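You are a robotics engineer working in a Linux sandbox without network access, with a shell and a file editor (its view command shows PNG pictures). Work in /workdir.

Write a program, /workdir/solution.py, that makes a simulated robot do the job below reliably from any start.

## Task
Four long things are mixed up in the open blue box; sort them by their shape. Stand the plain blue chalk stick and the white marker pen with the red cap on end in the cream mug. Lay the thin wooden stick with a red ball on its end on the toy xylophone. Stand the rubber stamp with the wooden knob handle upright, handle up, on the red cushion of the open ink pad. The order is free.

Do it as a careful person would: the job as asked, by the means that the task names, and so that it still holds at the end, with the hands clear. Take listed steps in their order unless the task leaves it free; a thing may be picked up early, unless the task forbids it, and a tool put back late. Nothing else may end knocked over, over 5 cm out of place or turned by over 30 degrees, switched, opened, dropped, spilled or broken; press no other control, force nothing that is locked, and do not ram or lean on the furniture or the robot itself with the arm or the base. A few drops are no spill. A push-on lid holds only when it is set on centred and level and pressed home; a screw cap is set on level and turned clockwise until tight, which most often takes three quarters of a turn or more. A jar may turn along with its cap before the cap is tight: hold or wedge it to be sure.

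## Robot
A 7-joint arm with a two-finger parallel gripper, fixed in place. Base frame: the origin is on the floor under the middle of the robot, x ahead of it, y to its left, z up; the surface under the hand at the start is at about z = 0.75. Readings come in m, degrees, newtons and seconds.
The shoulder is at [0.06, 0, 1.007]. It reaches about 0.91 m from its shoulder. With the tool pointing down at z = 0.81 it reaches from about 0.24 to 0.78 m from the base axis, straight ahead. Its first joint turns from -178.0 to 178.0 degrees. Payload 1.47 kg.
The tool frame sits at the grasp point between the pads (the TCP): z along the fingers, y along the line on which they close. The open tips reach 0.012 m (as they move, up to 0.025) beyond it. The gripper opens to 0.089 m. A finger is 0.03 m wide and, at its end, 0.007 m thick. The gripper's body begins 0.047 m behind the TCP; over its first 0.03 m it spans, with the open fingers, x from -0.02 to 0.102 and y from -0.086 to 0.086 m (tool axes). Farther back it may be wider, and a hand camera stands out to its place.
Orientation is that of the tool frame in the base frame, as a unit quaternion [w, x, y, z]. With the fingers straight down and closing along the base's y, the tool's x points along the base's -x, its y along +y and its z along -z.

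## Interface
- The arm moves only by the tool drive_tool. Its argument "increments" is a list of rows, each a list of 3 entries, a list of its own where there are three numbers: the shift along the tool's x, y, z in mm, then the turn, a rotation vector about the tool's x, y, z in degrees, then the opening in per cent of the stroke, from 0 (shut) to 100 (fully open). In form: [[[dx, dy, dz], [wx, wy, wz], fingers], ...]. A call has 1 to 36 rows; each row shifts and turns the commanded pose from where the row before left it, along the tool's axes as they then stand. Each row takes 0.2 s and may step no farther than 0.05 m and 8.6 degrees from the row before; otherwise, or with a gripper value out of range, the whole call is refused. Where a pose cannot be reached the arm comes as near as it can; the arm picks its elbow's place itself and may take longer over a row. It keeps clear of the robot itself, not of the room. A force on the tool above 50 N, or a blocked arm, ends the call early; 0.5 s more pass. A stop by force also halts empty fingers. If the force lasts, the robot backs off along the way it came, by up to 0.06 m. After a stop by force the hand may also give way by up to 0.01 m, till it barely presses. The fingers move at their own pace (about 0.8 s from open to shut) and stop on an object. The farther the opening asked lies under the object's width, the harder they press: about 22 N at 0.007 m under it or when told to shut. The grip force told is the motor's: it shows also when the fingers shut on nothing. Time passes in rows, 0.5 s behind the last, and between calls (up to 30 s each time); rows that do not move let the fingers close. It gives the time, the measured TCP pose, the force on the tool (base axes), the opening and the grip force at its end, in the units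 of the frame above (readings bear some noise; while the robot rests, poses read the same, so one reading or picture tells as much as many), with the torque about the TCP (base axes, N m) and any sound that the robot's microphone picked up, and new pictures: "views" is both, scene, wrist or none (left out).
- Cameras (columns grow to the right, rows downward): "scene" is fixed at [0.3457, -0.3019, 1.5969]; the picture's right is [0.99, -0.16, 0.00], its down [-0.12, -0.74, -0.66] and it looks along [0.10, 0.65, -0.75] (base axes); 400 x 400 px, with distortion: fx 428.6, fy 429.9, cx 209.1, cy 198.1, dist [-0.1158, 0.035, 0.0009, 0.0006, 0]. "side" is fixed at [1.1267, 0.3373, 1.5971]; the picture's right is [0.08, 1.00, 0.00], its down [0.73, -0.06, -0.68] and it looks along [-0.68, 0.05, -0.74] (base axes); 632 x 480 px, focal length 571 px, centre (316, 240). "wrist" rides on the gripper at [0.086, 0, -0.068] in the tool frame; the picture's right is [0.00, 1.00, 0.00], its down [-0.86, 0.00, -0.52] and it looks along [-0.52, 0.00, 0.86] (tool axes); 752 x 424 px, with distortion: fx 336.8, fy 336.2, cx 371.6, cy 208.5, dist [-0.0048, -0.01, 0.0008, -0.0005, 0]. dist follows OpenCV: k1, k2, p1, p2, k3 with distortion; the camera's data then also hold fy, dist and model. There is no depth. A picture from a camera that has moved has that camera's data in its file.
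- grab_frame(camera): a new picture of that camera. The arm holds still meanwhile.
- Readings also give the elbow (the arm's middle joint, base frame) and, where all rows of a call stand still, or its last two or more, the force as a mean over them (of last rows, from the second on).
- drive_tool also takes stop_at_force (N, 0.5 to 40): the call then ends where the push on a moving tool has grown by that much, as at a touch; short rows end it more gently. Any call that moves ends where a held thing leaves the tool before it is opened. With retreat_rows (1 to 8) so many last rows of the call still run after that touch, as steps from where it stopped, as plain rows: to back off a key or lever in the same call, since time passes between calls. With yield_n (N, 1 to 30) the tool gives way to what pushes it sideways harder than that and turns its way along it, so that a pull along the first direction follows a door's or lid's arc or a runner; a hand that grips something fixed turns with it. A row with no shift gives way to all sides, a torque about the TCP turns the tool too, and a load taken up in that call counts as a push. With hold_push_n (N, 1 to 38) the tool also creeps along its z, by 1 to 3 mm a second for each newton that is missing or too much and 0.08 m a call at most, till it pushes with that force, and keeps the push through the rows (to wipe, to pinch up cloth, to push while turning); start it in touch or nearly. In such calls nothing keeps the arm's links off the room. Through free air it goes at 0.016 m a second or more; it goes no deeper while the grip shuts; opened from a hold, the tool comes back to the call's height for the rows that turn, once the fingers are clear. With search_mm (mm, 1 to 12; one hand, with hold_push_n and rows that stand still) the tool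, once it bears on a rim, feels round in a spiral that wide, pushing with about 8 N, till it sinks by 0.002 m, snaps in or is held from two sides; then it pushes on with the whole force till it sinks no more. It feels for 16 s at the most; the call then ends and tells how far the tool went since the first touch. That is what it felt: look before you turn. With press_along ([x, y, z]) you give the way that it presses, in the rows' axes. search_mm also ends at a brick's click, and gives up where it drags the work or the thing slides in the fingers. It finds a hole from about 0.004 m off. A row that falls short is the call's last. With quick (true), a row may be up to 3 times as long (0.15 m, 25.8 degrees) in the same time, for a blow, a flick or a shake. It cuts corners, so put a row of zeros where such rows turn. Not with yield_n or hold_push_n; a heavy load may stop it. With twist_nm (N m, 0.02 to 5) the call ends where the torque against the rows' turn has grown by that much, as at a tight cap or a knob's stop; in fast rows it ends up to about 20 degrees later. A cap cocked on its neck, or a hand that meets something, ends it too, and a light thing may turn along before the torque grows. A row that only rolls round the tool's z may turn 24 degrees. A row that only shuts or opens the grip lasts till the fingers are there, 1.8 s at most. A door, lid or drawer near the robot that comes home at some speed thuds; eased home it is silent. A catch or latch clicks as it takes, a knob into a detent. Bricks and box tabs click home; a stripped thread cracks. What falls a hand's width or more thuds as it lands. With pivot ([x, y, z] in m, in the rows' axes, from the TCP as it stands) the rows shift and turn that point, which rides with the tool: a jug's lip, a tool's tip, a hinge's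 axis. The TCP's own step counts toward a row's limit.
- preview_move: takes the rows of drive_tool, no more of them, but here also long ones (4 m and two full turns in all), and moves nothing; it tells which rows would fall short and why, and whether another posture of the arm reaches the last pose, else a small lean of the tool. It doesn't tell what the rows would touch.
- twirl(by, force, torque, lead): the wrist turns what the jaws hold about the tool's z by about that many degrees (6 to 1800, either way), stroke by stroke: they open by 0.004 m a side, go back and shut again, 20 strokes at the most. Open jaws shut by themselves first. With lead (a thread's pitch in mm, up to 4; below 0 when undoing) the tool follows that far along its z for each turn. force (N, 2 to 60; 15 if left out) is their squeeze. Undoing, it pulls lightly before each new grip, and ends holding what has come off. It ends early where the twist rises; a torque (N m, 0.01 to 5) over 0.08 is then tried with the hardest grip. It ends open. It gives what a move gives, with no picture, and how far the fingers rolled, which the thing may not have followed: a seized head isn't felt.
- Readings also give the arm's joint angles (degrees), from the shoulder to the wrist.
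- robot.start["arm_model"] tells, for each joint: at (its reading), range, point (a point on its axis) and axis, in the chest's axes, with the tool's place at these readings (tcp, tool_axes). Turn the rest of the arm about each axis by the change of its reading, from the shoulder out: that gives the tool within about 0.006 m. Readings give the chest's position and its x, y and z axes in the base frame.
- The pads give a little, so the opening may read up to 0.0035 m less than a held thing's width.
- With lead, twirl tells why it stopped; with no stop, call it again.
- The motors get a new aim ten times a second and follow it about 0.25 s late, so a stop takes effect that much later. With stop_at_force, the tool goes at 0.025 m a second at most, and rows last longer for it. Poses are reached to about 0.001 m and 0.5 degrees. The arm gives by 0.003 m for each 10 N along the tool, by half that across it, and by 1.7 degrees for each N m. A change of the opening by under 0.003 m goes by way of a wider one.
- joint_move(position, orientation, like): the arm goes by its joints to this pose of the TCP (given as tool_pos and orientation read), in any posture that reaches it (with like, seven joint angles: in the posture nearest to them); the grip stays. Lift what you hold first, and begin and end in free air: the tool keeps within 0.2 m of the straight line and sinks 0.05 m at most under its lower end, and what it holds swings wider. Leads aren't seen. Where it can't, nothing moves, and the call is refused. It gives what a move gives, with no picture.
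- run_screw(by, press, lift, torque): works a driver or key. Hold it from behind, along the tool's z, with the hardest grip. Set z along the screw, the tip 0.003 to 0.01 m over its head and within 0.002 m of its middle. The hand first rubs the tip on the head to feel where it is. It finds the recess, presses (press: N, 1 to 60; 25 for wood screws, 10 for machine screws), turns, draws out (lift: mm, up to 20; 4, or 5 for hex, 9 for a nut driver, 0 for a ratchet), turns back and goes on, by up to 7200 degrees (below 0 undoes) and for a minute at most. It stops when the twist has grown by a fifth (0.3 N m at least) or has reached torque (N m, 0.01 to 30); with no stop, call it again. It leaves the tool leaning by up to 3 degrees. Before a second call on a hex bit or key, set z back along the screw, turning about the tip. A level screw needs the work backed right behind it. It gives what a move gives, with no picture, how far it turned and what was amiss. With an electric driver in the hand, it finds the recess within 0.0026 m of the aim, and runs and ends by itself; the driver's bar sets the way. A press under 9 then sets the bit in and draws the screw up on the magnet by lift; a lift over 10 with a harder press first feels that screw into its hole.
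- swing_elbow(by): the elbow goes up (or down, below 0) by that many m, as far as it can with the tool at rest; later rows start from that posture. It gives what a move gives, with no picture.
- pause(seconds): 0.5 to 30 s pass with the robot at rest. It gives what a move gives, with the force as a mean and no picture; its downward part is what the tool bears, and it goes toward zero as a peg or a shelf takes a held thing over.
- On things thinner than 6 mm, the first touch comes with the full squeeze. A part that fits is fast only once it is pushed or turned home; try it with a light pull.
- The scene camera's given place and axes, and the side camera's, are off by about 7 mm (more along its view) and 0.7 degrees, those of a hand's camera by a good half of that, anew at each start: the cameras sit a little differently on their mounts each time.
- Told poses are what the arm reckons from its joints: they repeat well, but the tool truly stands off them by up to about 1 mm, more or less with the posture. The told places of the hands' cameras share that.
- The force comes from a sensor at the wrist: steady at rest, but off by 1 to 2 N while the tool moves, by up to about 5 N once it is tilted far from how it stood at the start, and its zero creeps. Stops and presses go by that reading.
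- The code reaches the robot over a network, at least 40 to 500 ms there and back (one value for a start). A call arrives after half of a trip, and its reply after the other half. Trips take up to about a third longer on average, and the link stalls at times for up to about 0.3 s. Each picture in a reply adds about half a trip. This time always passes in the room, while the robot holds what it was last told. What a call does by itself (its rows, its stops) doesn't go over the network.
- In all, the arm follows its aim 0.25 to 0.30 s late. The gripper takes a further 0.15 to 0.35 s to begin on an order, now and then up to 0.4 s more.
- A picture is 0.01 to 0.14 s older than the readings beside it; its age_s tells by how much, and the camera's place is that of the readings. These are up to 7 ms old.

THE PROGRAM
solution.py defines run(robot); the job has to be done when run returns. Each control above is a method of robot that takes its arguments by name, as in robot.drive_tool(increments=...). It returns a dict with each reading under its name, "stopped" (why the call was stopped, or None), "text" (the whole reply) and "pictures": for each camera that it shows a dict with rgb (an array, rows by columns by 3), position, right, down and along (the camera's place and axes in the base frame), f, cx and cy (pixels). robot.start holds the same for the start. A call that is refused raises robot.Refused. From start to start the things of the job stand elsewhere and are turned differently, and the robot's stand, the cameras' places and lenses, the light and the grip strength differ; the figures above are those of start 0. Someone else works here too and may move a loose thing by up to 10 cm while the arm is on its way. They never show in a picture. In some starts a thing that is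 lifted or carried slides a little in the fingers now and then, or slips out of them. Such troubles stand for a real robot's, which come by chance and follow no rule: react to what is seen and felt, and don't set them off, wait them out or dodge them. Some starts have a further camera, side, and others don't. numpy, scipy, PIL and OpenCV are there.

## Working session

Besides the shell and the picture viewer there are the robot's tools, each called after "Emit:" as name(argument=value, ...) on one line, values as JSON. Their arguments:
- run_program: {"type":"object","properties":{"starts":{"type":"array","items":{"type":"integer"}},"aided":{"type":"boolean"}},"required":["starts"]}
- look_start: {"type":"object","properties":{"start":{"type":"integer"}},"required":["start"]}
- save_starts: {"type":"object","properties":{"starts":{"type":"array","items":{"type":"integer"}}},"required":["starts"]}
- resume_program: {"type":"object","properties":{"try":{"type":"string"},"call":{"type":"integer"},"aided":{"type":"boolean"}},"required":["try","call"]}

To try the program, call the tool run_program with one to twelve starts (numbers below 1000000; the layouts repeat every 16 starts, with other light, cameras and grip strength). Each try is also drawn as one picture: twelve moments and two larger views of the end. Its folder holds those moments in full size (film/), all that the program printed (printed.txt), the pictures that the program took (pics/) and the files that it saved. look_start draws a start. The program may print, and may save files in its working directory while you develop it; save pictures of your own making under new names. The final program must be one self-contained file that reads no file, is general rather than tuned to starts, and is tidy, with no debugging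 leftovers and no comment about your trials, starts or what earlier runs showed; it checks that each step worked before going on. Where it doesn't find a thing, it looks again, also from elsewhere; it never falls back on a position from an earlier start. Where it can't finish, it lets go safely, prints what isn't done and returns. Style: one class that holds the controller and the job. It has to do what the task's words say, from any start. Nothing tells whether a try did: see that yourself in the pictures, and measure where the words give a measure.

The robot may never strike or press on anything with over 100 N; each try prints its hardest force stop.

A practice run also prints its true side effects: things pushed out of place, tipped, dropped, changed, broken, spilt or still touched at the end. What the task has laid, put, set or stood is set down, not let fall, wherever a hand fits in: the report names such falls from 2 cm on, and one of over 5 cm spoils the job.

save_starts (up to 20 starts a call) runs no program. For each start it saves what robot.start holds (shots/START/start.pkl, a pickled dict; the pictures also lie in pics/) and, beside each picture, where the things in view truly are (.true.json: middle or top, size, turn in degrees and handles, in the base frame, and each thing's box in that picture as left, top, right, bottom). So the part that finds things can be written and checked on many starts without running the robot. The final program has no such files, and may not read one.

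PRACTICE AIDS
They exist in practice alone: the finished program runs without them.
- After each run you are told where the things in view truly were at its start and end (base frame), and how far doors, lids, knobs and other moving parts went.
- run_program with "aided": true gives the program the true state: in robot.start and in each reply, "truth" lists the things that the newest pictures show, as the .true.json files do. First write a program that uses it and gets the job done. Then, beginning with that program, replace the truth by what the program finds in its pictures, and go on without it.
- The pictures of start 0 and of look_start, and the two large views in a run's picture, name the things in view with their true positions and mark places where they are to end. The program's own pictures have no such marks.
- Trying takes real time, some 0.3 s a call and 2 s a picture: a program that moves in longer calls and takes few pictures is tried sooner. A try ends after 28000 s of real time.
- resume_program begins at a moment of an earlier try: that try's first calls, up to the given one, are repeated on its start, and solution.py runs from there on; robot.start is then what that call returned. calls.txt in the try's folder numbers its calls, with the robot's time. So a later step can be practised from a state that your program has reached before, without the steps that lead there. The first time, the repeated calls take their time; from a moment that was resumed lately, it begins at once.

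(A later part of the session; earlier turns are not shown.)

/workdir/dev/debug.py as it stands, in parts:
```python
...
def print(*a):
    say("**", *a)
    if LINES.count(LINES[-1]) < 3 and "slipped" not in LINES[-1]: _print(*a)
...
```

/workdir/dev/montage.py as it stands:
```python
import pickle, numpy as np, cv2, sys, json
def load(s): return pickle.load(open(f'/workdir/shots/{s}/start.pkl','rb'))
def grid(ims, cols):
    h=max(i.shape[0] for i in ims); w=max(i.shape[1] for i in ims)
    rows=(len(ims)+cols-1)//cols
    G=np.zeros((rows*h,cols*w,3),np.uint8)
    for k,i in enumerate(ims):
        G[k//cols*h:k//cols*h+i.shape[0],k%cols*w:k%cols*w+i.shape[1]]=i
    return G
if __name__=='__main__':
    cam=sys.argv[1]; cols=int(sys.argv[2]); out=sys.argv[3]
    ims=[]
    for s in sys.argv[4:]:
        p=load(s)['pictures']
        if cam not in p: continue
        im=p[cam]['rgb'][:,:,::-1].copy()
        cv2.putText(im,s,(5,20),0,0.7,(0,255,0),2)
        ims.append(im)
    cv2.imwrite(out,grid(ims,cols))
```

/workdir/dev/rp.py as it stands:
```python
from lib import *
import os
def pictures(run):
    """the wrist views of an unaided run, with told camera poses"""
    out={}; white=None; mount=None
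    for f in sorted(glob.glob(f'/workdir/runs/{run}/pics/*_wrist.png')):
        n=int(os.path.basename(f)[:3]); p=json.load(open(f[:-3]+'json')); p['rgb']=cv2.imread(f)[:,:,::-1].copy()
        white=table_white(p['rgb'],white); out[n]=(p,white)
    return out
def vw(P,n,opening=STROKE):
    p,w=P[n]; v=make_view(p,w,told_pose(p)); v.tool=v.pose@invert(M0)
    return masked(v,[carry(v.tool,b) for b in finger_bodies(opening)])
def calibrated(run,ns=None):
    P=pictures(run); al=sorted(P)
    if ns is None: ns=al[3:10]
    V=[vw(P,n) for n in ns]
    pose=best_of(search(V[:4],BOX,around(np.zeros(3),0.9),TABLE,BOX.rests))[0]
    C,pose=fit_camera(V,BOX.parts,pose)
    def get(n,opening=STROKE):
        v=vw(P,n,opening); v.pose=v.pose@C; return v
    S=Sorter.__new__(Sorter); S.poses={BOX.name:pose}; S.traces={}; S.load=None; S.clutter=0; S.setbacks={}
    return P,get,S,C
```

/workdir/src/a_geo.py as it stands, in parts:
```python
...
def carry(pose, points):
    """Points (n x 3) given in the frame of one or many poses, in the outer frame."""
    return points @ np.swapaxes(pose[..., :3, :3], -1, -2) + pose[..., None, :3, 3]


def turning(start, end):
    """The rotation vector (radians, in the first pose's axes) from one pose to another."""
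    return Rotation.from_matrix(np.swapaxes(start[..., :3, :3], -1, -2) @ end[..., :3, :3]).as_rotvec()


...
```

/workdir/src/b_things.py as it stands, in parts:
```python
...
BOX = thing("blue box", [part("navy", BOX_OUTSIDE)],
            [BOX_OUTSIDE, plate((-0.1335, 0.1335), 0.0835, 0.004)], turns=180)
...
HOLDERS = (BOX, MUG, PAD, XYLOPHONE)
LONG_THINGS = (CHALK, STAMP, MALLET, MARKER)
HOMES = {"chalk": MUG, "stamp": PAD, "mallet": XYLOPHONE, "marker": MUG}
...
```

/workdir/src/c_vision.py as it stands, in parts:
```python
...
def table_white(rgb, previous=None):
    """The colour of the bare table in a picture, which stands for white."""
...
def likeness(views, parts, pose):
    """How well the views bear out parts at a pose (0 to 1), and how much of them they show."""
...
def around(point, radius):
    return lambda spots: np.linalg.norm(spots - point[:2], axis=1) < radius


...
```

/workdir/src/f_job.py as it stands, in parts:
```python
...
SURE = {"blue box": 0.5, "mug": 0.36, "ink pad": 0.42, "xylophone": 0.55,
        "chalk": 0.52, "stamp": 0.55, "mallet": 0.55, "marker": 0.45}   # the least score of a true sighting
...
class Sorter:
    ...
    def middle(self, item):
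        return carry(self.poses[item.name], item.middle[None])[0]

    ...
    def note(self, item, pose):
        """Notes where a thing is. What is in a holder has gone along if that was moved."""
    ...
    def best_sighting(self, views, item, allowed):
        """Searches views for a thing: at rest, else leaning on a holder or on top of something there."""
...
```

```bash
cd /workdir; cat src/f_job.py
```

```text
# ----------------------------------------------------------------- the job

SURE = {"blue box": 0.5, "mug": 0.36, "ink pad": 0.42, "xylophone": 0.55,
        "chalk": 0.52, "stamp": 0.55, "mallet": 0.55, "marker": 0.45}   # the least score of a true sighting
PLAIN = 0.72        # a score that leaves no doubt
ROUNDS, ATTEMPTS = 5, 7   # how often the things are gone through, and each is tried in a round

# Where the camera stands off a thing for a pair of views, outward and to the left.
SIDES = ((-0.02, 0.07), (-0.02, -0.07))
ENDS = ((0.06, 0.02), (-0.08, -0.02))
HIGH_SIDES = ((0.04, 0.1), (-0.1, -0.1))
# Where a thing is sought, counted from where it should be: there, then ever farther around.
SWEEP = np.r_[np.zeros((1, 3)), lathe((0, 0.22), sides=5), lathe((0, 0.45), sides=7)]


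class Sorter:
    """Sorts the four long things out of the blue box. A step that fails raises RuntimeError."""

    def __init__(self, robot):
        self.robot, self.reading = robot, robot.start
        self.arm = make_arm(robot.start["arm_model"], np.array(robot.start["chest position"]))
        picture = robot.start["pictures"]["wrist"]
        self.white = table_white(picture["rgb"])
        self.mount = invert(self.tool) @ told_pose(picture)
        self.opening = STROKE
        self.poses = {}      # by name, where each thing was last seen
        self.traces = {}     # by name, where to begin looking for a thing that is lost
        self.clutter = None
        self.box_at_first = None
        self.load = None     # the thing in the fingers
        self.held = None     # its pose in the tool frame
        self.width = None    # its width between the fingers
        self.origin = None   # the tool's pose where it was taken
        self.fallen = set()  # the names of things that have slipped out and not been taken since
        self.setbacks = {item.name: 0 for item in LONG_THINGS}
        self.random = np.random.default_rng(0)   # so that a step that has failed is tried a little differently

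    # ---- moving

    @property
    def tool(self):
        pose = shift(*self.reading["tool_pos"])
        pose[:3, :3] = Rotation.from_quat(np.roll(self.reading["orientation"], -1)).as_matrix()
        return pose

    def still_row(self):
        return [[0, 0, 0], [0, 0, 0], 100 * self.opening / STROKE]

    def drive(self, poses, **options):
        """Moves the tool through poses, or till it is stopped."""
        before = np.r_[self.tool[None], poses[:-1]]
        rows = [[(1000 * step[:3, 3]).tolist(), np.degrees(turning(np.eye(4), step)).tolist(), self.still_row()[2]]
                for step in invert(before) @ poses] + [self.still_row()]
        for first in range(0, len(rows), 36):
            self.reading = self.robot.drive_tool(increments=rows[first:first + 36], **options)
            if self.reading["stopped"]:
                break
        self.check_grip()

    def check_arrival(self):
        if self.reading["stopped"]:
            raise RuntimeError(f"a move has ended early: {self.reading['stopped']}")

    def move(self, poses, **options):
        """Moves the tool through poses, all the way."""
        self.drive(poses, **options)
        self.check_arrival()

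    def set_fingers(self, opening):
        self.opening = min(opening, STROKE)
        self.reading = self.robot.drive_tool(increments=[self.still_row()] * 3)

    def check_grip(self):
        if self.load and self.reading["gripper_width"] < 0.5 * self.width:
            item, self.load = self.load, None
            self.lose(item, np.r_[self.tool[:2, 3], TABLE])
            self.fallen.add(item.name)
            raise RuntimeError(f"the {item.name} has slipped out")

    def extent(self):
        """The corners of the hand and its load, in the tool frame."""
        bodies = finger_bodies(0.0) + finger_bodies(STROKE) + hand_bodies(STROKE)
        return np.concatenate(bodies + ([carry(self.held, self.load.points)] if self.load else []))

    def above(self, tool):
        """The tool pose raised till the hand and its load pass over everything."""
        clear = max([self.top(item) for item in self.standing()] + [TABLE + 0.1]) + (0.03 if self.load else 0.02)
        return shift(z=max(0.0, clear - carry(tool, self.extent())[:, 2].min())) @ tool

    def rise(self):
        goal = self.above(self.tool)
        if apart(self.tool, goal)[0] > 0.005:
            self.move(between(self.tool, goal, 0.012))

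    def travel(self, tool):
        """Goes over everything to a tool pose, or to the free air straight above it."""
        self.rise()
        try:
            self.swing(self.above(tool))
        except self.robot.Refused:   # the way may be open to the unfolded arm
            self.swing(self.above(turn("z", heading(tool[:3, 3])) @ shift(0.48, 0, TABLE + 0.3) @ turn("x", 180)))
            self.swing(self.above(tool))

    def swing(self, goal, splits=3):
        """Goes by the joints, elbow up; by way of a roomier pose where the hand would dip, stray or come too near."""
        joints, cost = postures(self.arm, goal[None])
        if not np.isfinite(cost[0]):
            raise self.robot.Refused("a place is out of reach")
        way = forward(self.arm, np.linspace(self.reading["joint angles"], joints[0], 11))[0]
        dip = max(self.above(pose)[2, 3] - pose[2, 3] for pose in way)
        stray = np.linalg.norm(way[5, :3, 3] - (way[0] + way[-1])[:3, 3] / 2)
        near = from_column(self.arm, way)
        if splits and (dip > 0.008 or stray > 0.12 or near.min() < min(near[0], near[-1], 0.17) - 0.01):
            outward = turn("z", heading(way[5, :3, 3] - self.arm.shoulder))[:3, 0]
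            vias = np.array([shift(*((max(0, 0.2 - near[i]) + extra) * outward + dip / 2 * UP)) @ self.above(way[i])
                             for extra in (0, 0.05, 0.1) for i in (5, 4, 6)])
            self.swing(vias[np.isfinite(postures(self.arm, vias)[1]).argmax()], splits - 1)
            self.swing(goal, splits - 1)
            return
        orientation = np.roll(Rotation.from_matrix(goal[:3, :3]).as_quat(), 1)
        self.reading = self.robot.joint_move(position=goal[:3, 3].tolist(), orientation=orientation.tolist(),
                                             like=joints[0].tolist())
        self.check_grip()
        self.check_arrival()

    # ---- looking

    def look(self):
        """A picture from the hand's camera, without the fingers."""
        self.reading = self.robot.drive_tool(increments=[self.still_row()], views="wrist")
        self.check_grip()
        picture = self.reading["pictures"]["wrist"]
        self.white = table_white(picture["rgb"], self.white)
        view = make_view(picture, self.white, self.tool @ self.mount)
        view.tool = self.tool
        return masked(view, [carry(self.tool, body) for body in finger_bodies(self.reading["gripper_width"])])

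    def viewpoint(self, target, distance, offset=(0, 0), yaw=0):
        """A tool pose from which the camera faces a target from above, as nearly as the arm allows, or None.

        offset shifts the camera outward and to the left; yaw turns the picture."""
        bearing = heading(target - self.arm.shoulder)
        frame = shift(*target) @ turn("z", bearing)
        roll, pitch, spin = (grid.ravel() for grid in np.meshgrid(
            np.arange(-30, 31, 7.5), np.arange(-60, 31, 7.5), np.arange(-90, 91, 30.0)))
        cameras = (frame @ turn("x", roll) @ turn("y", pitch) @ turn("z", spin - 90) @ turn("x", 180)
                   @ shift(z=-distance))
        aside = np.copysign(22, -offset[1]) if self.load else 0   # past the load, which fills the middle
        tools = cameras @ turn("y", aside) @ invert(self.mount)
        miss = np.linalg.norm((invert(frame) @ cameras)[:, :2, 3] - offset, axis=1)
        cost = (miss / 0.06) ** 2 + ((spin - yaw) / 60) ** 2
        some = np.argsort(cost)[:500]
        joints, awkward = postures(self.arm, tools[some])
        cost = cost[some] + awkward + np.abs(joints - self.reading["joint angles"]).max(1) / 300
        return tools[some[cost.argmin()]] if np.isfinite(cost.min()) and abs(bearing) < 120 else None

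    def look_at(self, target, distance, offsets, yaws=(0, 0, 0)):
        """Views of a target from those of some viewpoints that the arm can reach."""
        views = []
        for offset, yaw in zip(offsets, yaws):
            for other_way in (0, 60, -60):
                tool = self.viewpoint(target, distance, offset, yaw + other_way)
                with suppress(self.robot.Refused):
                    if tool is not None:
                        self.travel(tool)
                        views.append(self.look())
                    break
        return views

    # ---- knowing where things are

    def standing(self):
        """The things whose places are known."""
        return [item for item in HOLDERS + LONG_THINGS if item.name in self.poses]

    def bodies(self, item):
        return [carry(self.poses[item.name], body) for body in item.bodies]

    def middle(self, item):
        return carry(self.poses[item.name], item.middle[None])[0]

    def top(self, item):
        return carry(self.poses[item.name], item.points)[:, 2].max()

    def mouth(self, holder, height):
        """The space above the opening of the box or the mug; what is inside is seen through it."""
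        opening = self.bodies(holder)[1] * [1, 1, 0] + (TABLE + holder.length) * UP
        return np.r_[opening, opening + height * UP]

    def holder_of(self, item):
        """The holder that a thing is in or on, if any."""
        return next((holder for holder in self.standing() if holder.name not in HOMES and item.name in HOMES
                     and over(self.bodies(holder)[0], self.middle(item))), None)

    def by_holders(self, spots):
        """Whether places are in or next to a holder."""
        return np.any([over(self.bodies(holder)[0], spots, 0.12)
                       for holder in self.standing() if holder.name not in HOMES], axis=0)

    def contents(self, holder):
        return [item for item in self.standing() if self.holder_of(item) is holder]

    def lose(self, item, trace):
        self.poses.pop(item.name, None)
        self.traces[item.name] = trace

    def note(self, item, pose):
        """Notes where a thing is. What is in a holder has gone along if that was moved."""
        if item.name in self.poses:
            old, alike = self.poses[item.name], pose @ turn("z", np.arange(0, 360, item.turns))
            pose = alike[apart(old, alike)[1].argmin()]
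            for content in self.contents(item) if apart(old, pose)[0] > 0.008 else ():
                self.poses[content.name] = pose @ invert(old) @ self.poses[content.name]
        self.poses[item.name] = pose

    def unhidden(self, view, item, holder, place=None):
        """What is left of a view for seeing a thing in or on a holder (None: on the table), at a place if known."""
        def off(point):
            return np.linalg.norm((point - view.pose[:3, 3])[:2])

        others = [other for other in self.standing() if other is not item and other is not holder
                  and (other.name in HOMES or (holder is None and item.name in HOMES))
                  and (holder is not MUG or other.length > item.length)
                  and (place is None or off(self.middle(other)) < off(place) + 0.03)]
        hidden = [body for other in others for body in self.bodies(other)]
        if self.load:
            hidden += [carry(view.tool @ self.held, body) for body in self.load.bodies]
        if holder is not BOX and holder is not MUG:
            return masked(view, hidden)
        rim = TABLE + holder.length
        if holder is MUG:   # things are known by what stands out of it, and nothing lower can hide that
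            hidden = [cut(body, body[:, 2] - rim) for body in hidden]
        above_rim = 0.06 if place is None else max(0.0, self.top(item) - rim)
        return masked(view, hidden, [self.mouth(holder, above_rim)], rim if holder is MUG else 0.0)

    def views_of(self, views, item):
        """What is left of views for seeing a thing where it is thought to be."""
        return [self.unhidden(view, item, self.holder_of(item), self.middle(item)) for view in views]

    def in_sight(self, views, item):
        return likeness(self.views_of(views, item), item.parts, self.poses[item.name])[1] > 0.45

    def grounds(self, views, item, allowed):
        """What a thing may rest on: the holder (None: the table), the views of it, the places and the level."""
        for holder in self.standing() if item.name in HOMES else ():
            if holder.name not in HOMES and (holder is not MUG or HOMES[item.name] is MUG):
                yield (holder, [self.unhidden(view, item, holder) for view in views],
                       lambda spots, body=self.bodies(holder)[0]: allowed(spots) & over(body, spots, 0.02),
                       TABLE + surface_height(holder))
        yield None, [self.unhidden(view, item, None) for view in views], allowed, TABLE

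    def best_sighting(self, views, item, allowed):
        """Searches views for a thing: at rest, else leaning on a holder or on top of something there."""
        found = [entry for _, shown, places, level in self.grounds(views, item, allowed)
                 for entry in search(shown, item, places, level, item.rests)]
        if item.name in self.poses:
            found.append(sighting(self.views_of(views, item), item, self.poses[item.name]))
        if item.name in HOMES and best_of(found)[1] < PLAIN and len(views) > 1:
            for holder, shown, places, level in self.grounds(views, item, lambda at: allowed(at) & self.by_holders(at)):
                odd = search(shown, item, places, level, item.leans, ANY_WAY, keep=1)
                for rise in (0.012, 0.025, 0.045, 0.09) if holder is None else (0.012,):
                    odd += search(shown, item, places, level + rise, item.rests, ANY_WAY, keep=1)
                found += [(pose, score - 0.08) for pose, score in odd]
        return best_of(found)

    def find(self, views, item, allowed):
        """Notes where views show a thing; tells whether they do."""
        pose, score = self.best_sighting(views, item, allowed)
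        if score > SURE[item.name]:
            self.note(item, pose)
        return score > SURE[item.name]

    def confirm(self, view, item, patience):
        """Refines a thing's place from close by. False if it isn't there or seems more likely to be elsewhere."""
        if not self.in_sight([view], item):
            return True
        pose, score = best_of([sighting(self.views_of([view], item), item, self.poses[item.name], spread)
                               for spread in (WITHOUT_TURNING, NOT_AT_ALL)])
        rival, rival_score = self.best_sighting([view], item, around(self.middle(item), 0.15))
        elsewhere = np.linalg.norm(carry(rival - pose, item.middle[None])[0, :2]) > 0.004
        if score < 0.14 / patience or (elsewhere and rival_score > score + 0.15 * patience):
            return False
        self.poses[item.name] = pose
        return True

    def update(self, views, target, sought):
        """Brings up to date the other things that views of a target show well."""
        for item in self.standing():
            if item is not sought and np.linalg.norm(self.middle(item) - target) < 0.16 and self.in_sight(views, item):
                self.find(views, item, around(self.middle(item), 0.15))

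    def inspect(self, item, target, offsets):
        """Looks closely for a thing near a target, and once more if it is well off it. Tells whether it is there."""
        for _ in range(3):
            views = self.look_at(target, 0.3, offsets)
            if not views:
                break
            self.update(views, target, item)
            if not self.find(views, item, around(target, 0.2)):
                break
            if around(target, 0.05)(self.middle(item)[None, :2]):
                return True
            target = self.middle(item)
        return False

    def locate(self, item):
        """Looks for a thing where it was, then from higher up and ever farther around. Tells whether it is found."""
        trace = self.middle(item) if item.name in self.poses else self.traces[item.name]
        if self.inspect(item, trace, SIDES):
            return True
        for target in trace + SWEEP:
            views = self.look_at(target, 0.45, HIGH_SIDES)
            if views and self.find(views, item, around(target, 0.4)) and any(
                    self.inspect(item, self.middle(item), offsets) for offsets in (SIDES, ENDS)):
                return True
        print(f"the {item.name} is not to be seen")
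        self.lose(item, trace if item.name in HOMES else self.box_at_first)
        return False

    def box_guesses(self):
        """Where to look for the box: where any camera seems to show it at the start, then all over the reach."""
        views = [make_view(picture, table_white(picture["rgb"]), told_pose(picture))
                 for picture in self.robot.start["pictures"].values()]
        places = [turn("z", angle) @ shift(0.55, 0, TABLE) for angle in (0, 30, -30, 60, -60, 90, -90)]
        seen = [best_of([entry for view in views
                         for entry in search([view], BOX, around(place[:3, 3], 0.3), TABLE, BOX.rests)])
                for place in places]
        likely = [pose for pose, score in sorted(seen, key=lambda entry: -entry[1]) if score > SURE[BOX.name]]
        return [carry(pose, BOX.middle[None])[0] for pose in likely + places]

    def find_box(self):
        """The pose of the box. Each sighting is rated with the mount of the camera that suits it best."""
        for target in self.box_guesses():
            views, found = self.look_at(target, 0.45, HIGH_SIDES), []
            for pose, _ in search(views, BOX, around(target, 0.4), TABLE, BOX.rests) if views else ():
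                copies = [masked(view) for view in views]
                found.append(sighting(copies, BOX, fit_camera(copies, BOX.parts, pose)[1]))
            pose, score = best_of(found)
            if score > SURE[BOX.name]:
                return pose
        raise RuntimeError("the blue box is not to be seen")

    def survey(self):
        """Finds the box, from views of it the camera's true mount, and then everything else."""
        self.poses[BOX.name] = self.find_box()
        box = self.middle(BOX)
        wide = [view for angle, reach in ((28, 0.58), (0, 0.62), (-28, 0.58), (-10, 0.35)) for view in
                self.look_at(turn("z", heading(box) + angle)[:3, 0] * reach + TABLE * UP, 0.58, [(0, 0)])]
        close = self.look_at(box, 0.33, ((-0.04, 0.04), (-0.06, 0), (-0.04, -0.04)), (-80, 0, 80))
        correction, self.poses[BOX.name] = fit_camera(wide + close, BOX.parts, self.poses[BOX.name])
        if not close or likeness(close, BOX.parts, self.poses[BOX.name])[0] < SURE[BOX.name]:
            raise RuntimeError("the views of the blue box do not agree")
        self.mount, self.box_at_first = self.mount @ correction, self.middle(BOX)
        self.clutter = clutter_heights(wide + close)
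        for item in HOLDERS[1:] + LONG_THINGS:
            self.traces[item.name] = box
            self.find(close if item.name in HOMES else wide, item, around(box, 0.2 if item.name in HOMES else 0.8))

    # ---- handling

    def check_hold(self, view):
        """Notes how a load for the narrow mug sits in the fingers now. For the others, touch will do."""
        if HOMES[self.load.name] is MUG:
            points = carry(self.tool @ self.held, self.load.points)
            for holder in (BOX, MUG):
                if holder.name in self.poses and over(self.bodies(holder)[0],
                                                      points[points[:, 2] < TABLE + holder.length]).any():
                    view = masked(view, within=[self.mouth(holder, 0.15)])
            self.held = fit_in_hand(view, self.load, self.held)

    def world(self, item):
        """The planner's picture of everything but one thing."""
        others = [other for other in self.standing() if other is not item]
        return make_world(self.arm, {other.name: self.poses[other.name] for other in others},
                          [body for other in others for body in self.bodies(other)], self.clutter)

    def descend(self, item, aim, watched, heights):
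        """Comes down in steps to heights above the tool pose that aim gives, with a look before each.

        watched is the thing that the aim depends on, if any."""
        planned = aim()
        self.travel(planned)
        for height in heights:
            view = self.look()
            if watched and height == heights[0] and not self.in_sight([view], watched):
                if not self.locate(watched):
                    raise RuntimeError(f"the {watched.name} is gone")
                self.travel(planned)
                view = self.look()
            if self.load:
                self.check_hold(view)
            if watched and not self.confirm(view, watched, 1 + self.setbacks[item.name] / 3):
                raise RuntimeError(f"the {watched.name} has moved")
            distance, angle = apart(planned, aim())
            if distance > 0.008 or angle > 8:
                raise RuntimeError(f"the way planned for the {item.name} no longer fits")
            level = shift(z=self.tool[2, 3] - aim()[2, 3]) @ aim()
            self.move(np.r_[between(self.tool, level, 0.004), between(level, shift(z=height) @ aim(), 0.005)],
                      stop_at_force=6)

    def take(self, item):
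        """Lifts a thing out with a hold that serves to put it away. False if there is no such hold."""
        world = self.world(item)
        holds = grasps(world, item, self.poses[item.name])
        holds.costs += self.random.uniform(0, min(0.2 * self.setbacks[item.name], 2), len(holds.costs))
        move = plan(world, item, holds)
        if not move:
            return False
        grip, width = invert(self.poses[item.name]) @ holds.tools[move[0]], holds.widths[move[0]]
        self.set_fingers(holds.openings[move[0]])
        self.descend(item, lambda: self.poses[item.name] @ grip, item, (0.04, 0.0))
        self.set_fingers(0.0)
        if not -0.005 < self.reading["gripper_width"] - width < 0.004:
            raise RuntimeError(f"the fingers have missed the {item.name}")
        self.load, self.held, self.width, self.origin = item, holds.held[move[0]], width, self.tool
        del self.poses[item.name]
        self.fallen.discard(item.name)
        self.rise()
        self.check_hold(self.look())
        return True

    def drag(self, item):
        """Draws a thing that cannot be taken out into the open, with the tips of the shut fingers."""
        stroke = drag_stroke(self.world(item), item, self.poses[item.name],
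                             self.middle(BOX) - self.box_at_first, self.random)
        if stroke is None:
            raise RuntimeError(f"the {item.name} cannot be got at")
        touch = invert(self.poses[item.name]) @ stroke[0]
        self.set_fingers(0.0)
        self.descend(item, lambda: self.poses[item.name] @ touch, item, (0.012,))
        self.drive(between(self.tool, shift(z=-0.02) @ self.tool, 0.001), stop_at_force=3)
        if not self.reading["stopped"]:
            raise RuntimeError(f"the fingers have missed the {item.name}")
        self.move(between(self.tool, stroke[1] @ invert(stroke[0]) @ self.tool, 0.002), hold_push_n=4)

    def set_down(self):
        """Lowers the load to its goal, or to a stage on the way there, till it touches, and lets go."""
        item = self.load
        hold = SimpleNamespace(held=self.held[None], widths=np.array([self.width]), costs=np.zeros(1))
        move = plan(self.world(item), item, hold)
        if not move:
            raise RuntimeError(f"there is no clear way to set the {item.name} down")
        holder = HOMES[item.name] if move[2] else None
        home = self.poses[HOMES[item.name].name]

        def aim():
            return (self.poses[holder.name] @ invert(home) @ move[1] if holder else move[1]) @ invert(self.held)

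        self.descend(item, aim, holder, (0.06, 0.025))
        self.drive(between(self.tool, shift(z=-0.012) @ aim(), 0.001), stop_at_force=3)
        touched = self.reading["stopped"]
        self.check_hold(self.look())
        if not touched or apart(self.tool, aim())[0] > (0.015 if holder is MUG else 0.03):
            raise RuntimeError(f"the {item.name} has not come to rest where it should")
        self.poses[item.name] = aim() @ self.held
        self.load = None
        self.set_fingers(self.width + RELEASE_GAP)

    def deliver(self, item):
        """Sets the load down; where that fails, it looks for the place anew and tries again."""
        for again in (False, True, True):
            with self.trying(item):
                if again and not self.locate(HOMES[item.name]):
                    break
                self.set_down()
            if not self.load:
                break

    def withdraw(self):
        """Takes the hand up into free air, empty and open. A load is put back where it was taken."""
        if self.load:
            self.travel(self.origin)
            self.drive(between(self.tool, self.origin, 0.002), stop_at_force=3)
            self.lose(self.load, self.origin[:3, 3])
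            self.load = None
        if self.opening == 0 and self.reading["gripper_width"] > 0.002:
            self.set_fingers(self.reading["gripper_width"] + RELEASE_GAP)
        self.rise()
        if self.opening < STROKE:
            self.set_fingers(STROKE)

    def at_home(self, item):
        """Whether a thing was last seen as the task wants it."""
        if item.name not in self.poses or self.holder_of(item) is not HOMES[item.name]:
            return False
        pose, surface = self.poses[item.name], self.bodies(HOMES[item.name])[1]
        if abs(carry(pose, item.points)[:, 2].min() - surface[0, 2]) > 0.015:
            return False
        if item is STAMP:
            return pose[2, 2] > 0.98 and over(surface, carry(pose, item.bodies[0]), 0.001).all()
        if item is MALLET:
            return abs(pose[2, 2]) < 0.2 and over(surface, carry(pose, np.outer((0.08, 0.125), UP))).all()
        return abs(pose[2, 2]) > 0.75

    def done(self, item):
        """Whether a thing is at home and was set down there; one that fell there has to be taken anew."""
        return self.at_home(item) and item.name not in self.fallen

    @contextmanager
    def trying(self, item=None):
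        """Tells of a step that fails, counts it against a thing, and goes on behind it."""
        try:
            yield
        except (RuntimeError, ValueError, self.robot.Refused) as setback:
            print(f"setback: {setback}")
            if item:
                self.setbacks[item.name] += 1

    def sort(self, item, may_drag):
        """Brings one thing to its place, starting over where a step fails. True if it was there already."""
        for attempt in range(ATTEMPTS):
            with self.trying(item):
                self.withdraw()
                if not self.locate(item):
                    break
                if self.done(item):
                    return attempt == 0
                if not self.locate(HOMES[item.name]):
                    break
                if self.take(item):
                    self.deliver(item)
                elif may_drag and not self.at_home(item):
                    self.drag(item)
                else:
                    break
        return False

    def run(self):
        """Sorts all four things, round after round till one finds nothing left to do."""
        for round_number in range(ROUNDS):
            with self.trying():
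                if self.clutter is None:
                    self.survey()
                # The marker waits for the chalk, which needs the empty mug.
                if all([(item is not MARKER or self.at_home(CHALK) or round_number == ROUNDS - 1)
                        and self.sort(item, round_number > 0) for item in LONG_THINGS]):
                    break
        with self.trying():
            self.withdraw()
        undone = [item.name for item in LONG_THINGS if not self.done(item)]
        print(f"not done: {', '.join(undone)}" if undone else "all four things are in their places")


def run(robot):
    Sorter(robot).run()
```

```bash
cd /workdir/dev; cat > w1.py <<'EOF'
from rp import *
import sys
rows=[]
for d in sorted(glob.glob('/workdir/runs/03[0-5]_start*')):
    fs=sorted(glob.glob(d+'/pics/*_wrist.png'))[:7]
    w=None; out=[]
    for f in fs:
        rgb=cv2.imread(f)[:,:,::-1]; w=table_white(rgb,w); out.append((w,(rgb.min(2)>=250).mean(),(rgb.max(2)>=250).mean()))
    print(os.path.basename(d), out[0][0].round(), (out[0][0]/out[0][0][1]).round(3), out[-1][0].round(), 'allclip %.2f anyclip %.2f'%(np.mean([o[1] for o in out]),np.mean([o[2] for o in out])))
EOF
python3 w1.py
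```

```text
030_start211 [167. 156. 140.] [1.068 1.    0.894] [193. 181. 162.] allclip 0.00 anyclip 0.00
031_start43 [251. 238. 214.] [1.056 1.    0.901] [240. 227. 204.] allclip 0.00 anyclip 0.05
031_start45 [224. 204. 182.] [1.096 1.    0.894] [258. 235. 210.] allclip 0.00 anyclip 0.08
031_start46 [221. 215. 200.] [1.027 1.    0.928] [212. 206. 191.] allclip 0.00 anyclip 0.01
031_start50 [229. 222. 206.] [1.031 1.    0.929] [211. 205. 190.] allclip 0.00 anyclip 0.00
032_start305 [250. 228. 202.] [1.095 1.    0.887] [240. 219. 194.] allclip 0.00 anyclip 0.22
032_start307 [248. 229. 210.] [1.084 1.    0.916] [263. 243. 223.] allclip 0.00 anyclip 0.18
032_start308 [243. 232. 217.] [1.047 1.    0.936] [229. 219. 205.] allclip 0.00 anyclip 0.01
032_start310 [241. 234. 216.] [1.03  1.    0.924] [235. 228. 211.] allclip 0.00 anyclip 0.03
032_start311 [242. 222. 202.] [1.09 1.   0.91] [253. 232. 211.] allclip 0.00 anyclip 0.16
032_start312 [239. 247. 247.] [0.967 1.    1.   ] [248. 256. 256.] allclip 0.20 anyclip 0.31
032_start313 [237. 229. 215.] [1.034 1.    0.94 ] [238. 230. 216.] allclip 0.01 anyclip 0.05
032_start314 [229. 226. 220.] [1.013 1.    0.974] [234. 231. 225.] allclip 0.01 anyclip 0.01
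032_start315 [231. 224. 214.] [1.031 1.    0.956] [248. 241. 230.] allclip 0.03 anyclip 0.09
032_start317 [250. 237. 210.] [1.056 1.    0.888] [239. 226. 201.] allclip 0.00 anyclip 0.11
032_start318 [250. 244. 233.] [1.025 1.    0.954] [242. 236. 225.] allclip 0.02 anyclip 0.10
032_start319 [196. 191. 179.] [1.026 1.    0.938] [206. 201. 189.] allclip 0.00 anyclip 0.00
033_start400 [222. 205. 191.] [1.085 1.    0.934] [208. 192. 179.] allclip 0.00 anyclip 0.00
033_start401 [231. 220. 204.] [1.05  1.    0.928] [213. 203. 188.] allclip 0.00 anyclip 0.02
033_start402 [240. 222. 218.] [1.08  1.    0.982] [238. 220. 216.] allclip 0.00 anyclip 0.09
033_start403 [197. 192. 174.] [1.026 1.    0.908] [245. 239. 217.] allclip 0.00 anyclip 0.02
033_start405 [203. 190. 166.] [1.067 1.    0.872] [219. 205. 179.] allclip 0.00 anyclip 0.00
033_start406 [249. 237. 223.] [1.052 1.    0.939] [223. 212. 199.] allclip 0.00 anyclip 0.02
033_start407 [247. 235. 218.] [1.052 1.    0.926] [249. 237. 220.] allclip 0.01 anyclip 0.18
033_start409 [229. 222. 212.] [1.031 1.    0.956] [235. 228. 218.] allclip 0.00 anyclip 0.03
033_start410 [198. 189. 169.] [1.047 1.    0.896] [214. 204. 183.] allclip 0.00 anyclip 0.00
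033_start412 [232. 233. 220.] [0.996 1.    0.945] [202. 203. 192.] allclip 0.00 anyclip 0.00
033_start413 [243. 232. 216.] [1.048 1.    0.93 ] [221. 211. 196.] allclip 0.00 anyclip 0.04
033_start415 [250. 244. 224.] [1.025 1.    0.92 ] [252. 246. 226.] allclip 0.01 anyclip 0.20
034_start406 [249. 237. 223.] [1.052 1.    0.939] [215. 204. 192.] allclip 0.00 anyclip 0.03
034_start496 [222. 203. 189.] [1.092 1.    0.932] [201. 184. 171.] allclip 0.00 anyclip 0.00
034_start498 [225. 222. 217.] [1.013 1.    0.978] [242. 239. 234.] allclip 0.02 anyclip 0.08
034_start499 [242. 230. 210.] [1.052 1.    0.914] [251. 239. 218.] allclip 0.00 anyclip 0.09
034_start500 [259. 249. 232.] [1.038 1.    0.932] [248. 239. 223.] allclip 0.12 anyclip 0.30
034_start502 [209. 205. 201.] [1.019 1.    0.981] [214. 210. 206.] allclip 0.02 anyclip 0.05
034_start503 [247. 228. 207.] [1.084 1.    0.907] [241. 222. 201.] allclip 0.00 anyclip 0.09
034_start504 [240. 229. 214.] [1.048 1.    0.935] [235. 224. 209.] allclip 0.01 anyclip 0.08
034_start506 [225. 220. 207.] [1.022 1.    0.942] [234. 229. 216.] allclip 0.01 anyclip 0.05
034_start507 [234. 227. 215.] [1.03  1.    0.948] [245. 238. 226.] allclip 0.01 anyclip 0.05
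034_start510 [212. 206. 193.] [1.029 1.    0.938] [228. 222. 208.] allclip 0.00 anyclip 0.06
034_start518 [237. 235. 222.] [1.009 1.    0.945] [224. 222. 210.] allclip 0.01 anyclip 0.05
035_start7001 [216. 205. 187.] [1.053 1.    0.914] [184. 175. 160.] allclip 0.00 anyclip 0.00
035_start7004 [204. 185. 165.] [1.101 1.    0.894] [252. 229. 205.] allclip 0.00 anyclip 0.05
035_start7005 [212. 202. 186.] [1.049 1.    0.922] [232. 221. 204.] allclip 0.00 anyclip 0.01
035_start7007 [208. 198. 184.] [1.05 1.   0.93] [210. 200. 186.] allclip 0.00 anyclip 0.00
035_start7008 [223. 211. 193.] [1.056 1.    0.916] [237. 224. 205.] allclip 0.00 anyclip 0.06
035_start7009 [219. 205. 188.] [1.067 1.    0.919] [230. 216. 198.] allclip 0.00 anyclip 0.02
035_start7010 [239. 220. 203.] [1.086 1.    0.923] [248. 228. 210.] allclip 0.47 anyclip 0.62
035_start7011 [257. 243. 217.] [1.056 1.    0.892] [262. 248. 221.] allclip 0.00 anyclip 0.19
035_start7012 [215. 216. 203.] [0.995 1.    0.94 ] [219. 220. 207.] allclip 0.00 anyclip 0.00
035_start7013 [237. 220. 198.] [1.077 1.    0.901] [244. 227. 205.] allclip 0.00 anyclip 0.06
035_start7014 [210. 195. 178.] [1.076 1.    0.914] [217. 202. 185.] allclip 0.00 anyclip 0.01
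035_start7015 [215. 207. 190.] [1.038 1.    0.919] [235. 226. 208.] allclip 0.00 anyclip 0.02
```

```bash
cd /workdir/dev; cat lib.py | head -60; cat > w2.py <<'EOF'
from rp import *
run='035_start7010'
P=pictures(run); al=sorted(P); print(al[:14]); print([P[n][1].round().tolist() for n in al[:14]])
P,get,S,C=calibrated(run); print(C[:3,3],np.degrees(turning(np.eye(4),C)), S.poses[BOX.name][:3,3])
box=S.middle(BOX)
wide=[get(n) for n in al[3:7]]; close=[get(n) for n in al[7:10]]
print('box',likeness(close,BOX.parts,S.poses[BOX.name]))
for item in HOLDERS[1:]+LONG_THINGS:
    V=close if item.name in HOMES else wide
    pose,score=S.best_sighting(V,item,around(box,0.2 if item.name in HOMES else 0.8))
    print(item.name,round(score,2),None if pose is None else carry(pose,item.middle[None])[0].round(3))
    if score>SURE[item.name]: S.note(item,pose)
EOF
python3 w2.py; head -c 1500 ../runs/035_start7010/calls.txt
```

```text
import sys,glob,json,pickle,time
sys.path.insert(0,'/workdir/dev')
from montage import grid,load
for f in sorted(glob.glob('/workdir/src/[a-f]_*.py')): exec(compile(open(f).read(),f,'exec'))
np.set_printoptions(precision=4,suppress=True,linewidth=200)
def tool_of(r):
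    q=r['orientation']; T=shift(*r['tool_pos']); T[:3,:3]=Rotation.from_quat([*q[1:],q[0]]).as_matrix(); return T
def truth_of(s):
    th={}
    for c in ['scene','wrist','side']:
        for t in json.load(open(f'/workdir/shots/{s%16}/pics/000_{c}.true.json'))['things']: th[t['name']]=t
    return th
def tobgr(v,k=200): return np.clip(v.image[:,:,::-1]*k,0,255).astype(np.uint8).copy()
def draw(v,items,k=1,im=None):
    if im is None: im=cv2.resize(tobgr(v),None,fx=k,fy=k,interpolation=cv2.INTER_CUBIC)
    for parts,pose in items:
        for p,pts,n in outline(v,parts,pose):
            for u in project(v,pts): cv2.circle(im,tuple(np.round((u+.5)*k-.5).astype(int).tolist()),0 if k<3 else 1,(0,255,0),-1)
    return im
M0=np.eye(4); M0[:3,:3]=Rotation.from_matrix(np.c_[[0,1,0],[-.856,0,-.517],[-.517,0,.856]]).as_matrix(); M0[:3,3]=[.0864,0,-.0672]
def dataset(pat='/workdir/runs/00[34]_*/data.pkl'):
    BOXP=[part('navy',cuboid((-.1365,.1365),(-.0865,.0865),(0,.097)))]
    for d in sorted(glob.glob(pat)):
        s=int(d.split('start')[1].split('/')[0]); D=pickle.load(open(d,'rb')); th=truth_of(s); w=None; V=[]
        for t,r in D:
            w=table_white(r['pictures']['wrist']['rgb'],w); v=make_view(r['pictures']['wrist'],w); v.tag=t; V.append(v)
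            v.pose=tool_of(r)@M0; v.tool=tool_of(r)
            v.clear=masked(v,[carry(v.tool,cuboid((-.015,.015),(sg*.0444,sg*.053),(-.03,.012))) for sg in(1,-1)]+[carry(v.tool,cuboid((-.015,.015),(sg*.0444,sg*.08),(-.05,-.025))) for sg in(1,-1)],margin=14).clear
        c=th['marker pen']['centre']; T=shift(c[0],c[1],.75)@turn('z',th['marker pen']['yaw']-90)
        C,P=fit_camera([v for v in V if v.tag in('box','survey')],BOXP,T)
        for v in V: v.pose=v.tool@M0@C
        yield s,V,th,T,C,P
def mugc(th):
    t=th['mug']
    if 'top' in t: return np.array(t['top'][:2])
    a=np.radians(t['yaw']); return np.array(t['centre'][:2])-0.0185*np.array([np.cos(a),np.sin(a)])
def padc(th):
    t=th['ink pad']
    if 'top' in t: return np.array(t['top'][:2])
    a=np.radians(t['yaw']-90); return np.array(t['centre'][:2])+0.0365*np.array([np.cos(a),np.sin(a)])
def rectify(v,T,ex,ey,res):
    X,Y=np.meshgrid(np.arange(-ex,ex,res),np.arange(ey,-ey,-res))
    uv=project(v,carry(T,np.c_[X.ravel(),Y.ravel(),0*X.ravel()])).reshape(*X.shape,2).astype(np.float32)
    return cv2.remap(tobgr(v),uv,None,cv2.INTER_CUBIC)
def ticks(im,ex,ey,res):
    for x in np.arange(-round(ex*100),round(ex*100)+1):
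        u=int((x/100+ex)/res); cv2.line(im,(u,0),(u,14 if x%5==0 else 6),(0,255,0)); cv2.line(im,(u,im.shape[0]//2-3),(u,im.shape[0]//2+3),(0,255,0))
    for y in np.arange(-round(ey*100),round(ey*100)+1):
        u=int((ey-y/100)/res); cv2.line(im,(0,u),(14 if y%5==0 else 6,u),(0,255,0)); cv2.line(im,(im.shape[1]//2-3,u),(im.shape[1]//2+3,u),(0,255,0))
    return im
ITEMS={i.name:i for i in HOLDERS+LONG_THINGS}
def loadlog(run):
    d=glob.glob(f'/workdir/runs/{run}/log.pkl') or sorted(glob.glob(f'/workdir/runs/{run}*/log.pkl'))
    return pickle.load(open(d[-1],'rb'))
def view_of(L,n,mount=None):
    e=L['log'][n]; pic={**e['picture'],'rgb':cv2.imdecode(e['picture']['rgb'],1)}
    if mount is None: mount=L['log'][-1]['mount']
    v=make_view(pic,e['white'],e['tool']@mount); v.tool=e['tool']; v.number=n; v.e=e; v.raw=pic['rgb']
    return masked(v,[carry(e['tool'],b) for b in finger_bodies(e['width'])])
TRUE_NAMES = {"chalk": "chalk stick", "stamp": "rubber stamp", "marker": "marker pen", "mallet": "xylophone mallet",
[0, 2, 5, 8, 10, 13, 15, 19, 21, 24, 27, 29, 32, 34]
[[239.0, 220.0, 203.0], [239.0, 220.0, 203.0], [239.0, 220.0, 203.0], [239.0, 220.0, 203.0], [239.0, 220.0, 203.0], [248.0, 228.0, 210.0], [248.0, 228.0, 210.0], [248.0, 228.0, 210.0], [248.0, 228.0, 210.0], [248.0, 228.0, 210.0], [248.0, 228.0, 210.0], [248.0, 228.0, 210.0], [248.0, 228.0, 210.0], [248.0, 228.0, 210.0]]
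[-0.001  -0.0009 -0.0034] [ 0.5912  0.1332 -0.1475] [0.4512 0.2492 0.75  ]
box (np.float64(0.871857079092418), np.float64(1.0))
mug 0.24 [ 0.453 -0.092  0.797]
ink pad 0.41 [0.349 0.534 0.758]
xylophone 0.09 [0.677 0.202 0.77 ]
chalk 0.35 [0.636 0.212 0.785]
stamp 0.64 [0.421 0.165 0.793]
mallet 0.36 [0.451 0.321 0.761]
marker 0.89 [0.451 0.25  0.763]
1 4.2 s joint_move
2 5.2 s drive_tool
3 8.4 s joint_move
4 9.4 s drive_tool
5 12.3 s joint_move
6 13.4 s drive_tool
7 15.3 s joint_move
8 16.3 s drive_tool
9 19.0 s joint_move
10 20.8 s drive_tool
11 23.7 s joint_move
12 24.7 s drive_tool
13 30.2 s joint_move
14 31.2 s drive_tool
15 33.1 s joint_move
16 34.1 s drive_tool
17 39.8 s joint_move
18 40.9 s drive_tool
19 50.1 s joint_move
20 51.1 s drive_tool
21 53.0 s joint_move
22 54.1 s drive_tool
23 59.0 s joint_move
24 60.0 s drive_tool
25 63.1 s joint_move
26 64.2 s drive_tool
27 68.6 s joint_move
28 69.6 s drive_tool
29 72.1 s joint_move
30 73.1 s drive_tool
31 76.7 s joint_move
32 77.7 s drive_tool
33 80.3 s joint_move
34 81.3 s drive_tool
35 84.5 s joint_move
36 85.6 s drive_tool
37 87.6 s joint_move
38 88.6 s drive_tool
39 93.2 s joint_move
40 94.3 s drive_tool
41 97.2 s joint_move
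42 98.2 s drive_tool
43 104.0 s joint_move
44 105.0 s drive_tool
45 108.2 s joint_move
46 109.2 s drive_tool
47 115.1 s joint_move
48 116.1 s drive_tool
49 122.0 s joint_move
50 123.0 s drive_tool
51 128.3 s joint_move
52 129.4 s drive_tool
53 133.3 s joint_move
54 134.4 s drive_tool
55 138.1 s joint_move
56 141.0 s joint_move
57 142.8 s drive_tool
58 144.9 s joint_move
59 145.9 s drive_tool
60 148.7 s joint_move
61 149.7 s drive_tool
62 152.0 s joint_move
63 153.0 s drive_tool
64 155.6 s joint_move
65 156.7 s drive_tool
66 159.2 s joint_move
67 160.2 s drive_tool
68 163.1 s joint_move
69 164.2 s drive_tool
70 167.4 s joint_move
71 168.4 s driv
```

View /workdir/runs/035_start7010/film.png

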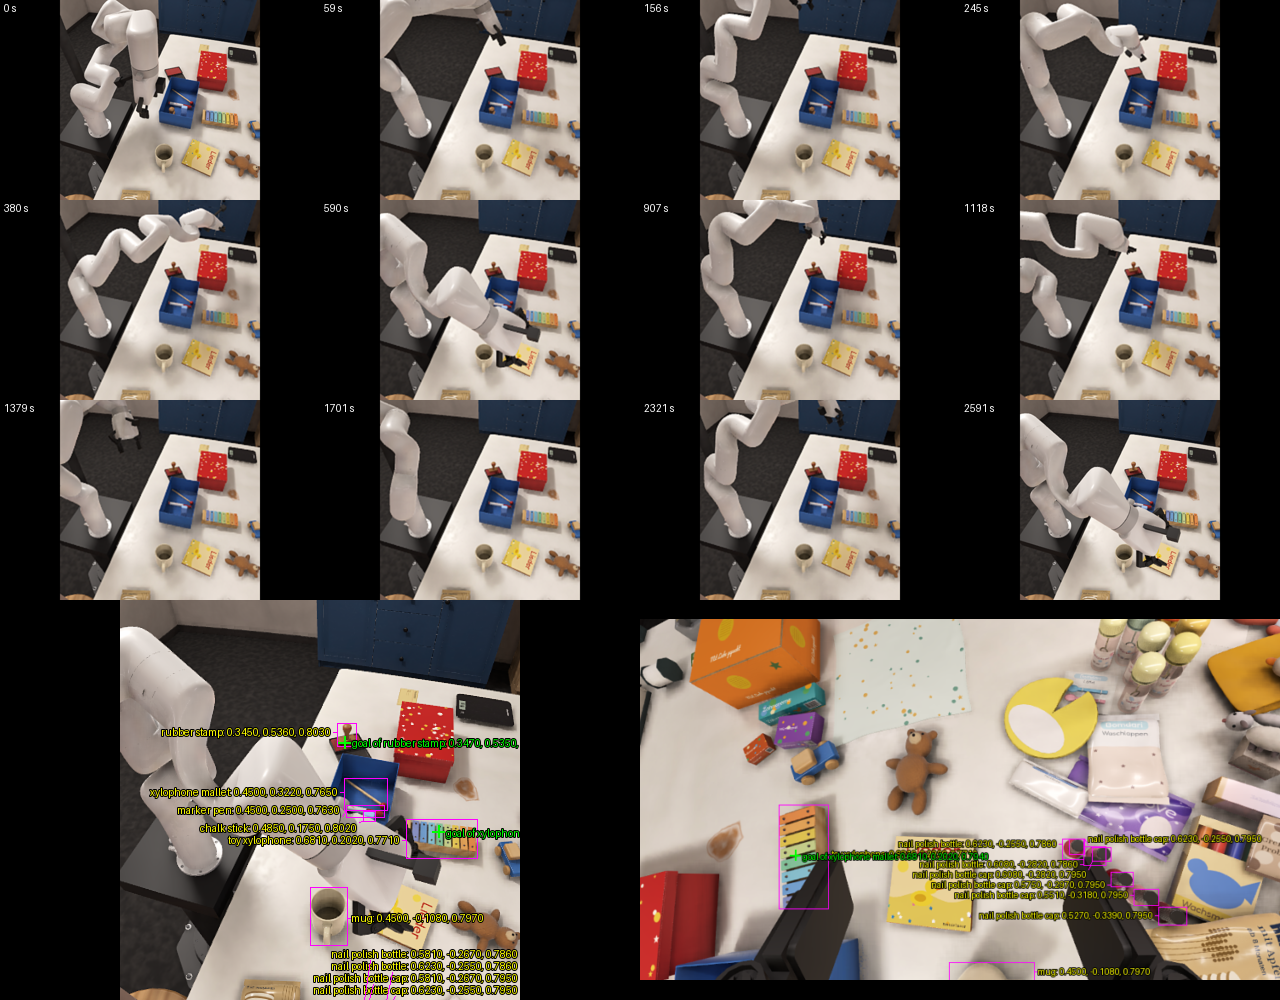

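```bash
cd /workdir/dev; python3 - <<'EOF'
import cv2,numpy as np
r='/workdir/runs/035_start7010/pics/%03d_wrist.png'
ims=[cv2.imread(r%n) for n in (0,13,21,27,50,24)]
cv2.imwrite('v1.png',np.vstack([np.hstack(ims[i:i+2]) for i in (0,2,4)]))
a=cv2.imread('/workdir/runs/035_start7010/pics/000_scene.png'); b=cv2.imread('/workdir/runs/035_start7010/pics/000_side.png')
cv2.imwrite('v2.png',np.hstack([cv2.resize(a,(480,480)),b]))
EOF
cat ../runs/035_start7010/pics/000_wrist.json
```

```text
{"position": [0.2967, -0.0525, 1.1697], "right": [0.0019, 1.0, 0.0018], "down": [0.8557, -0.0026, 0.5175], "along": [0.5175, 0.0005, -0.8557], "f": 336.8, "cx": 371.6, "cy": 208.5, "fy": 336.2, "dist": [-0.0048, -0.01, 0.0008, -0.0005, 0], "model": "radial", "age_s": 0.023}
```

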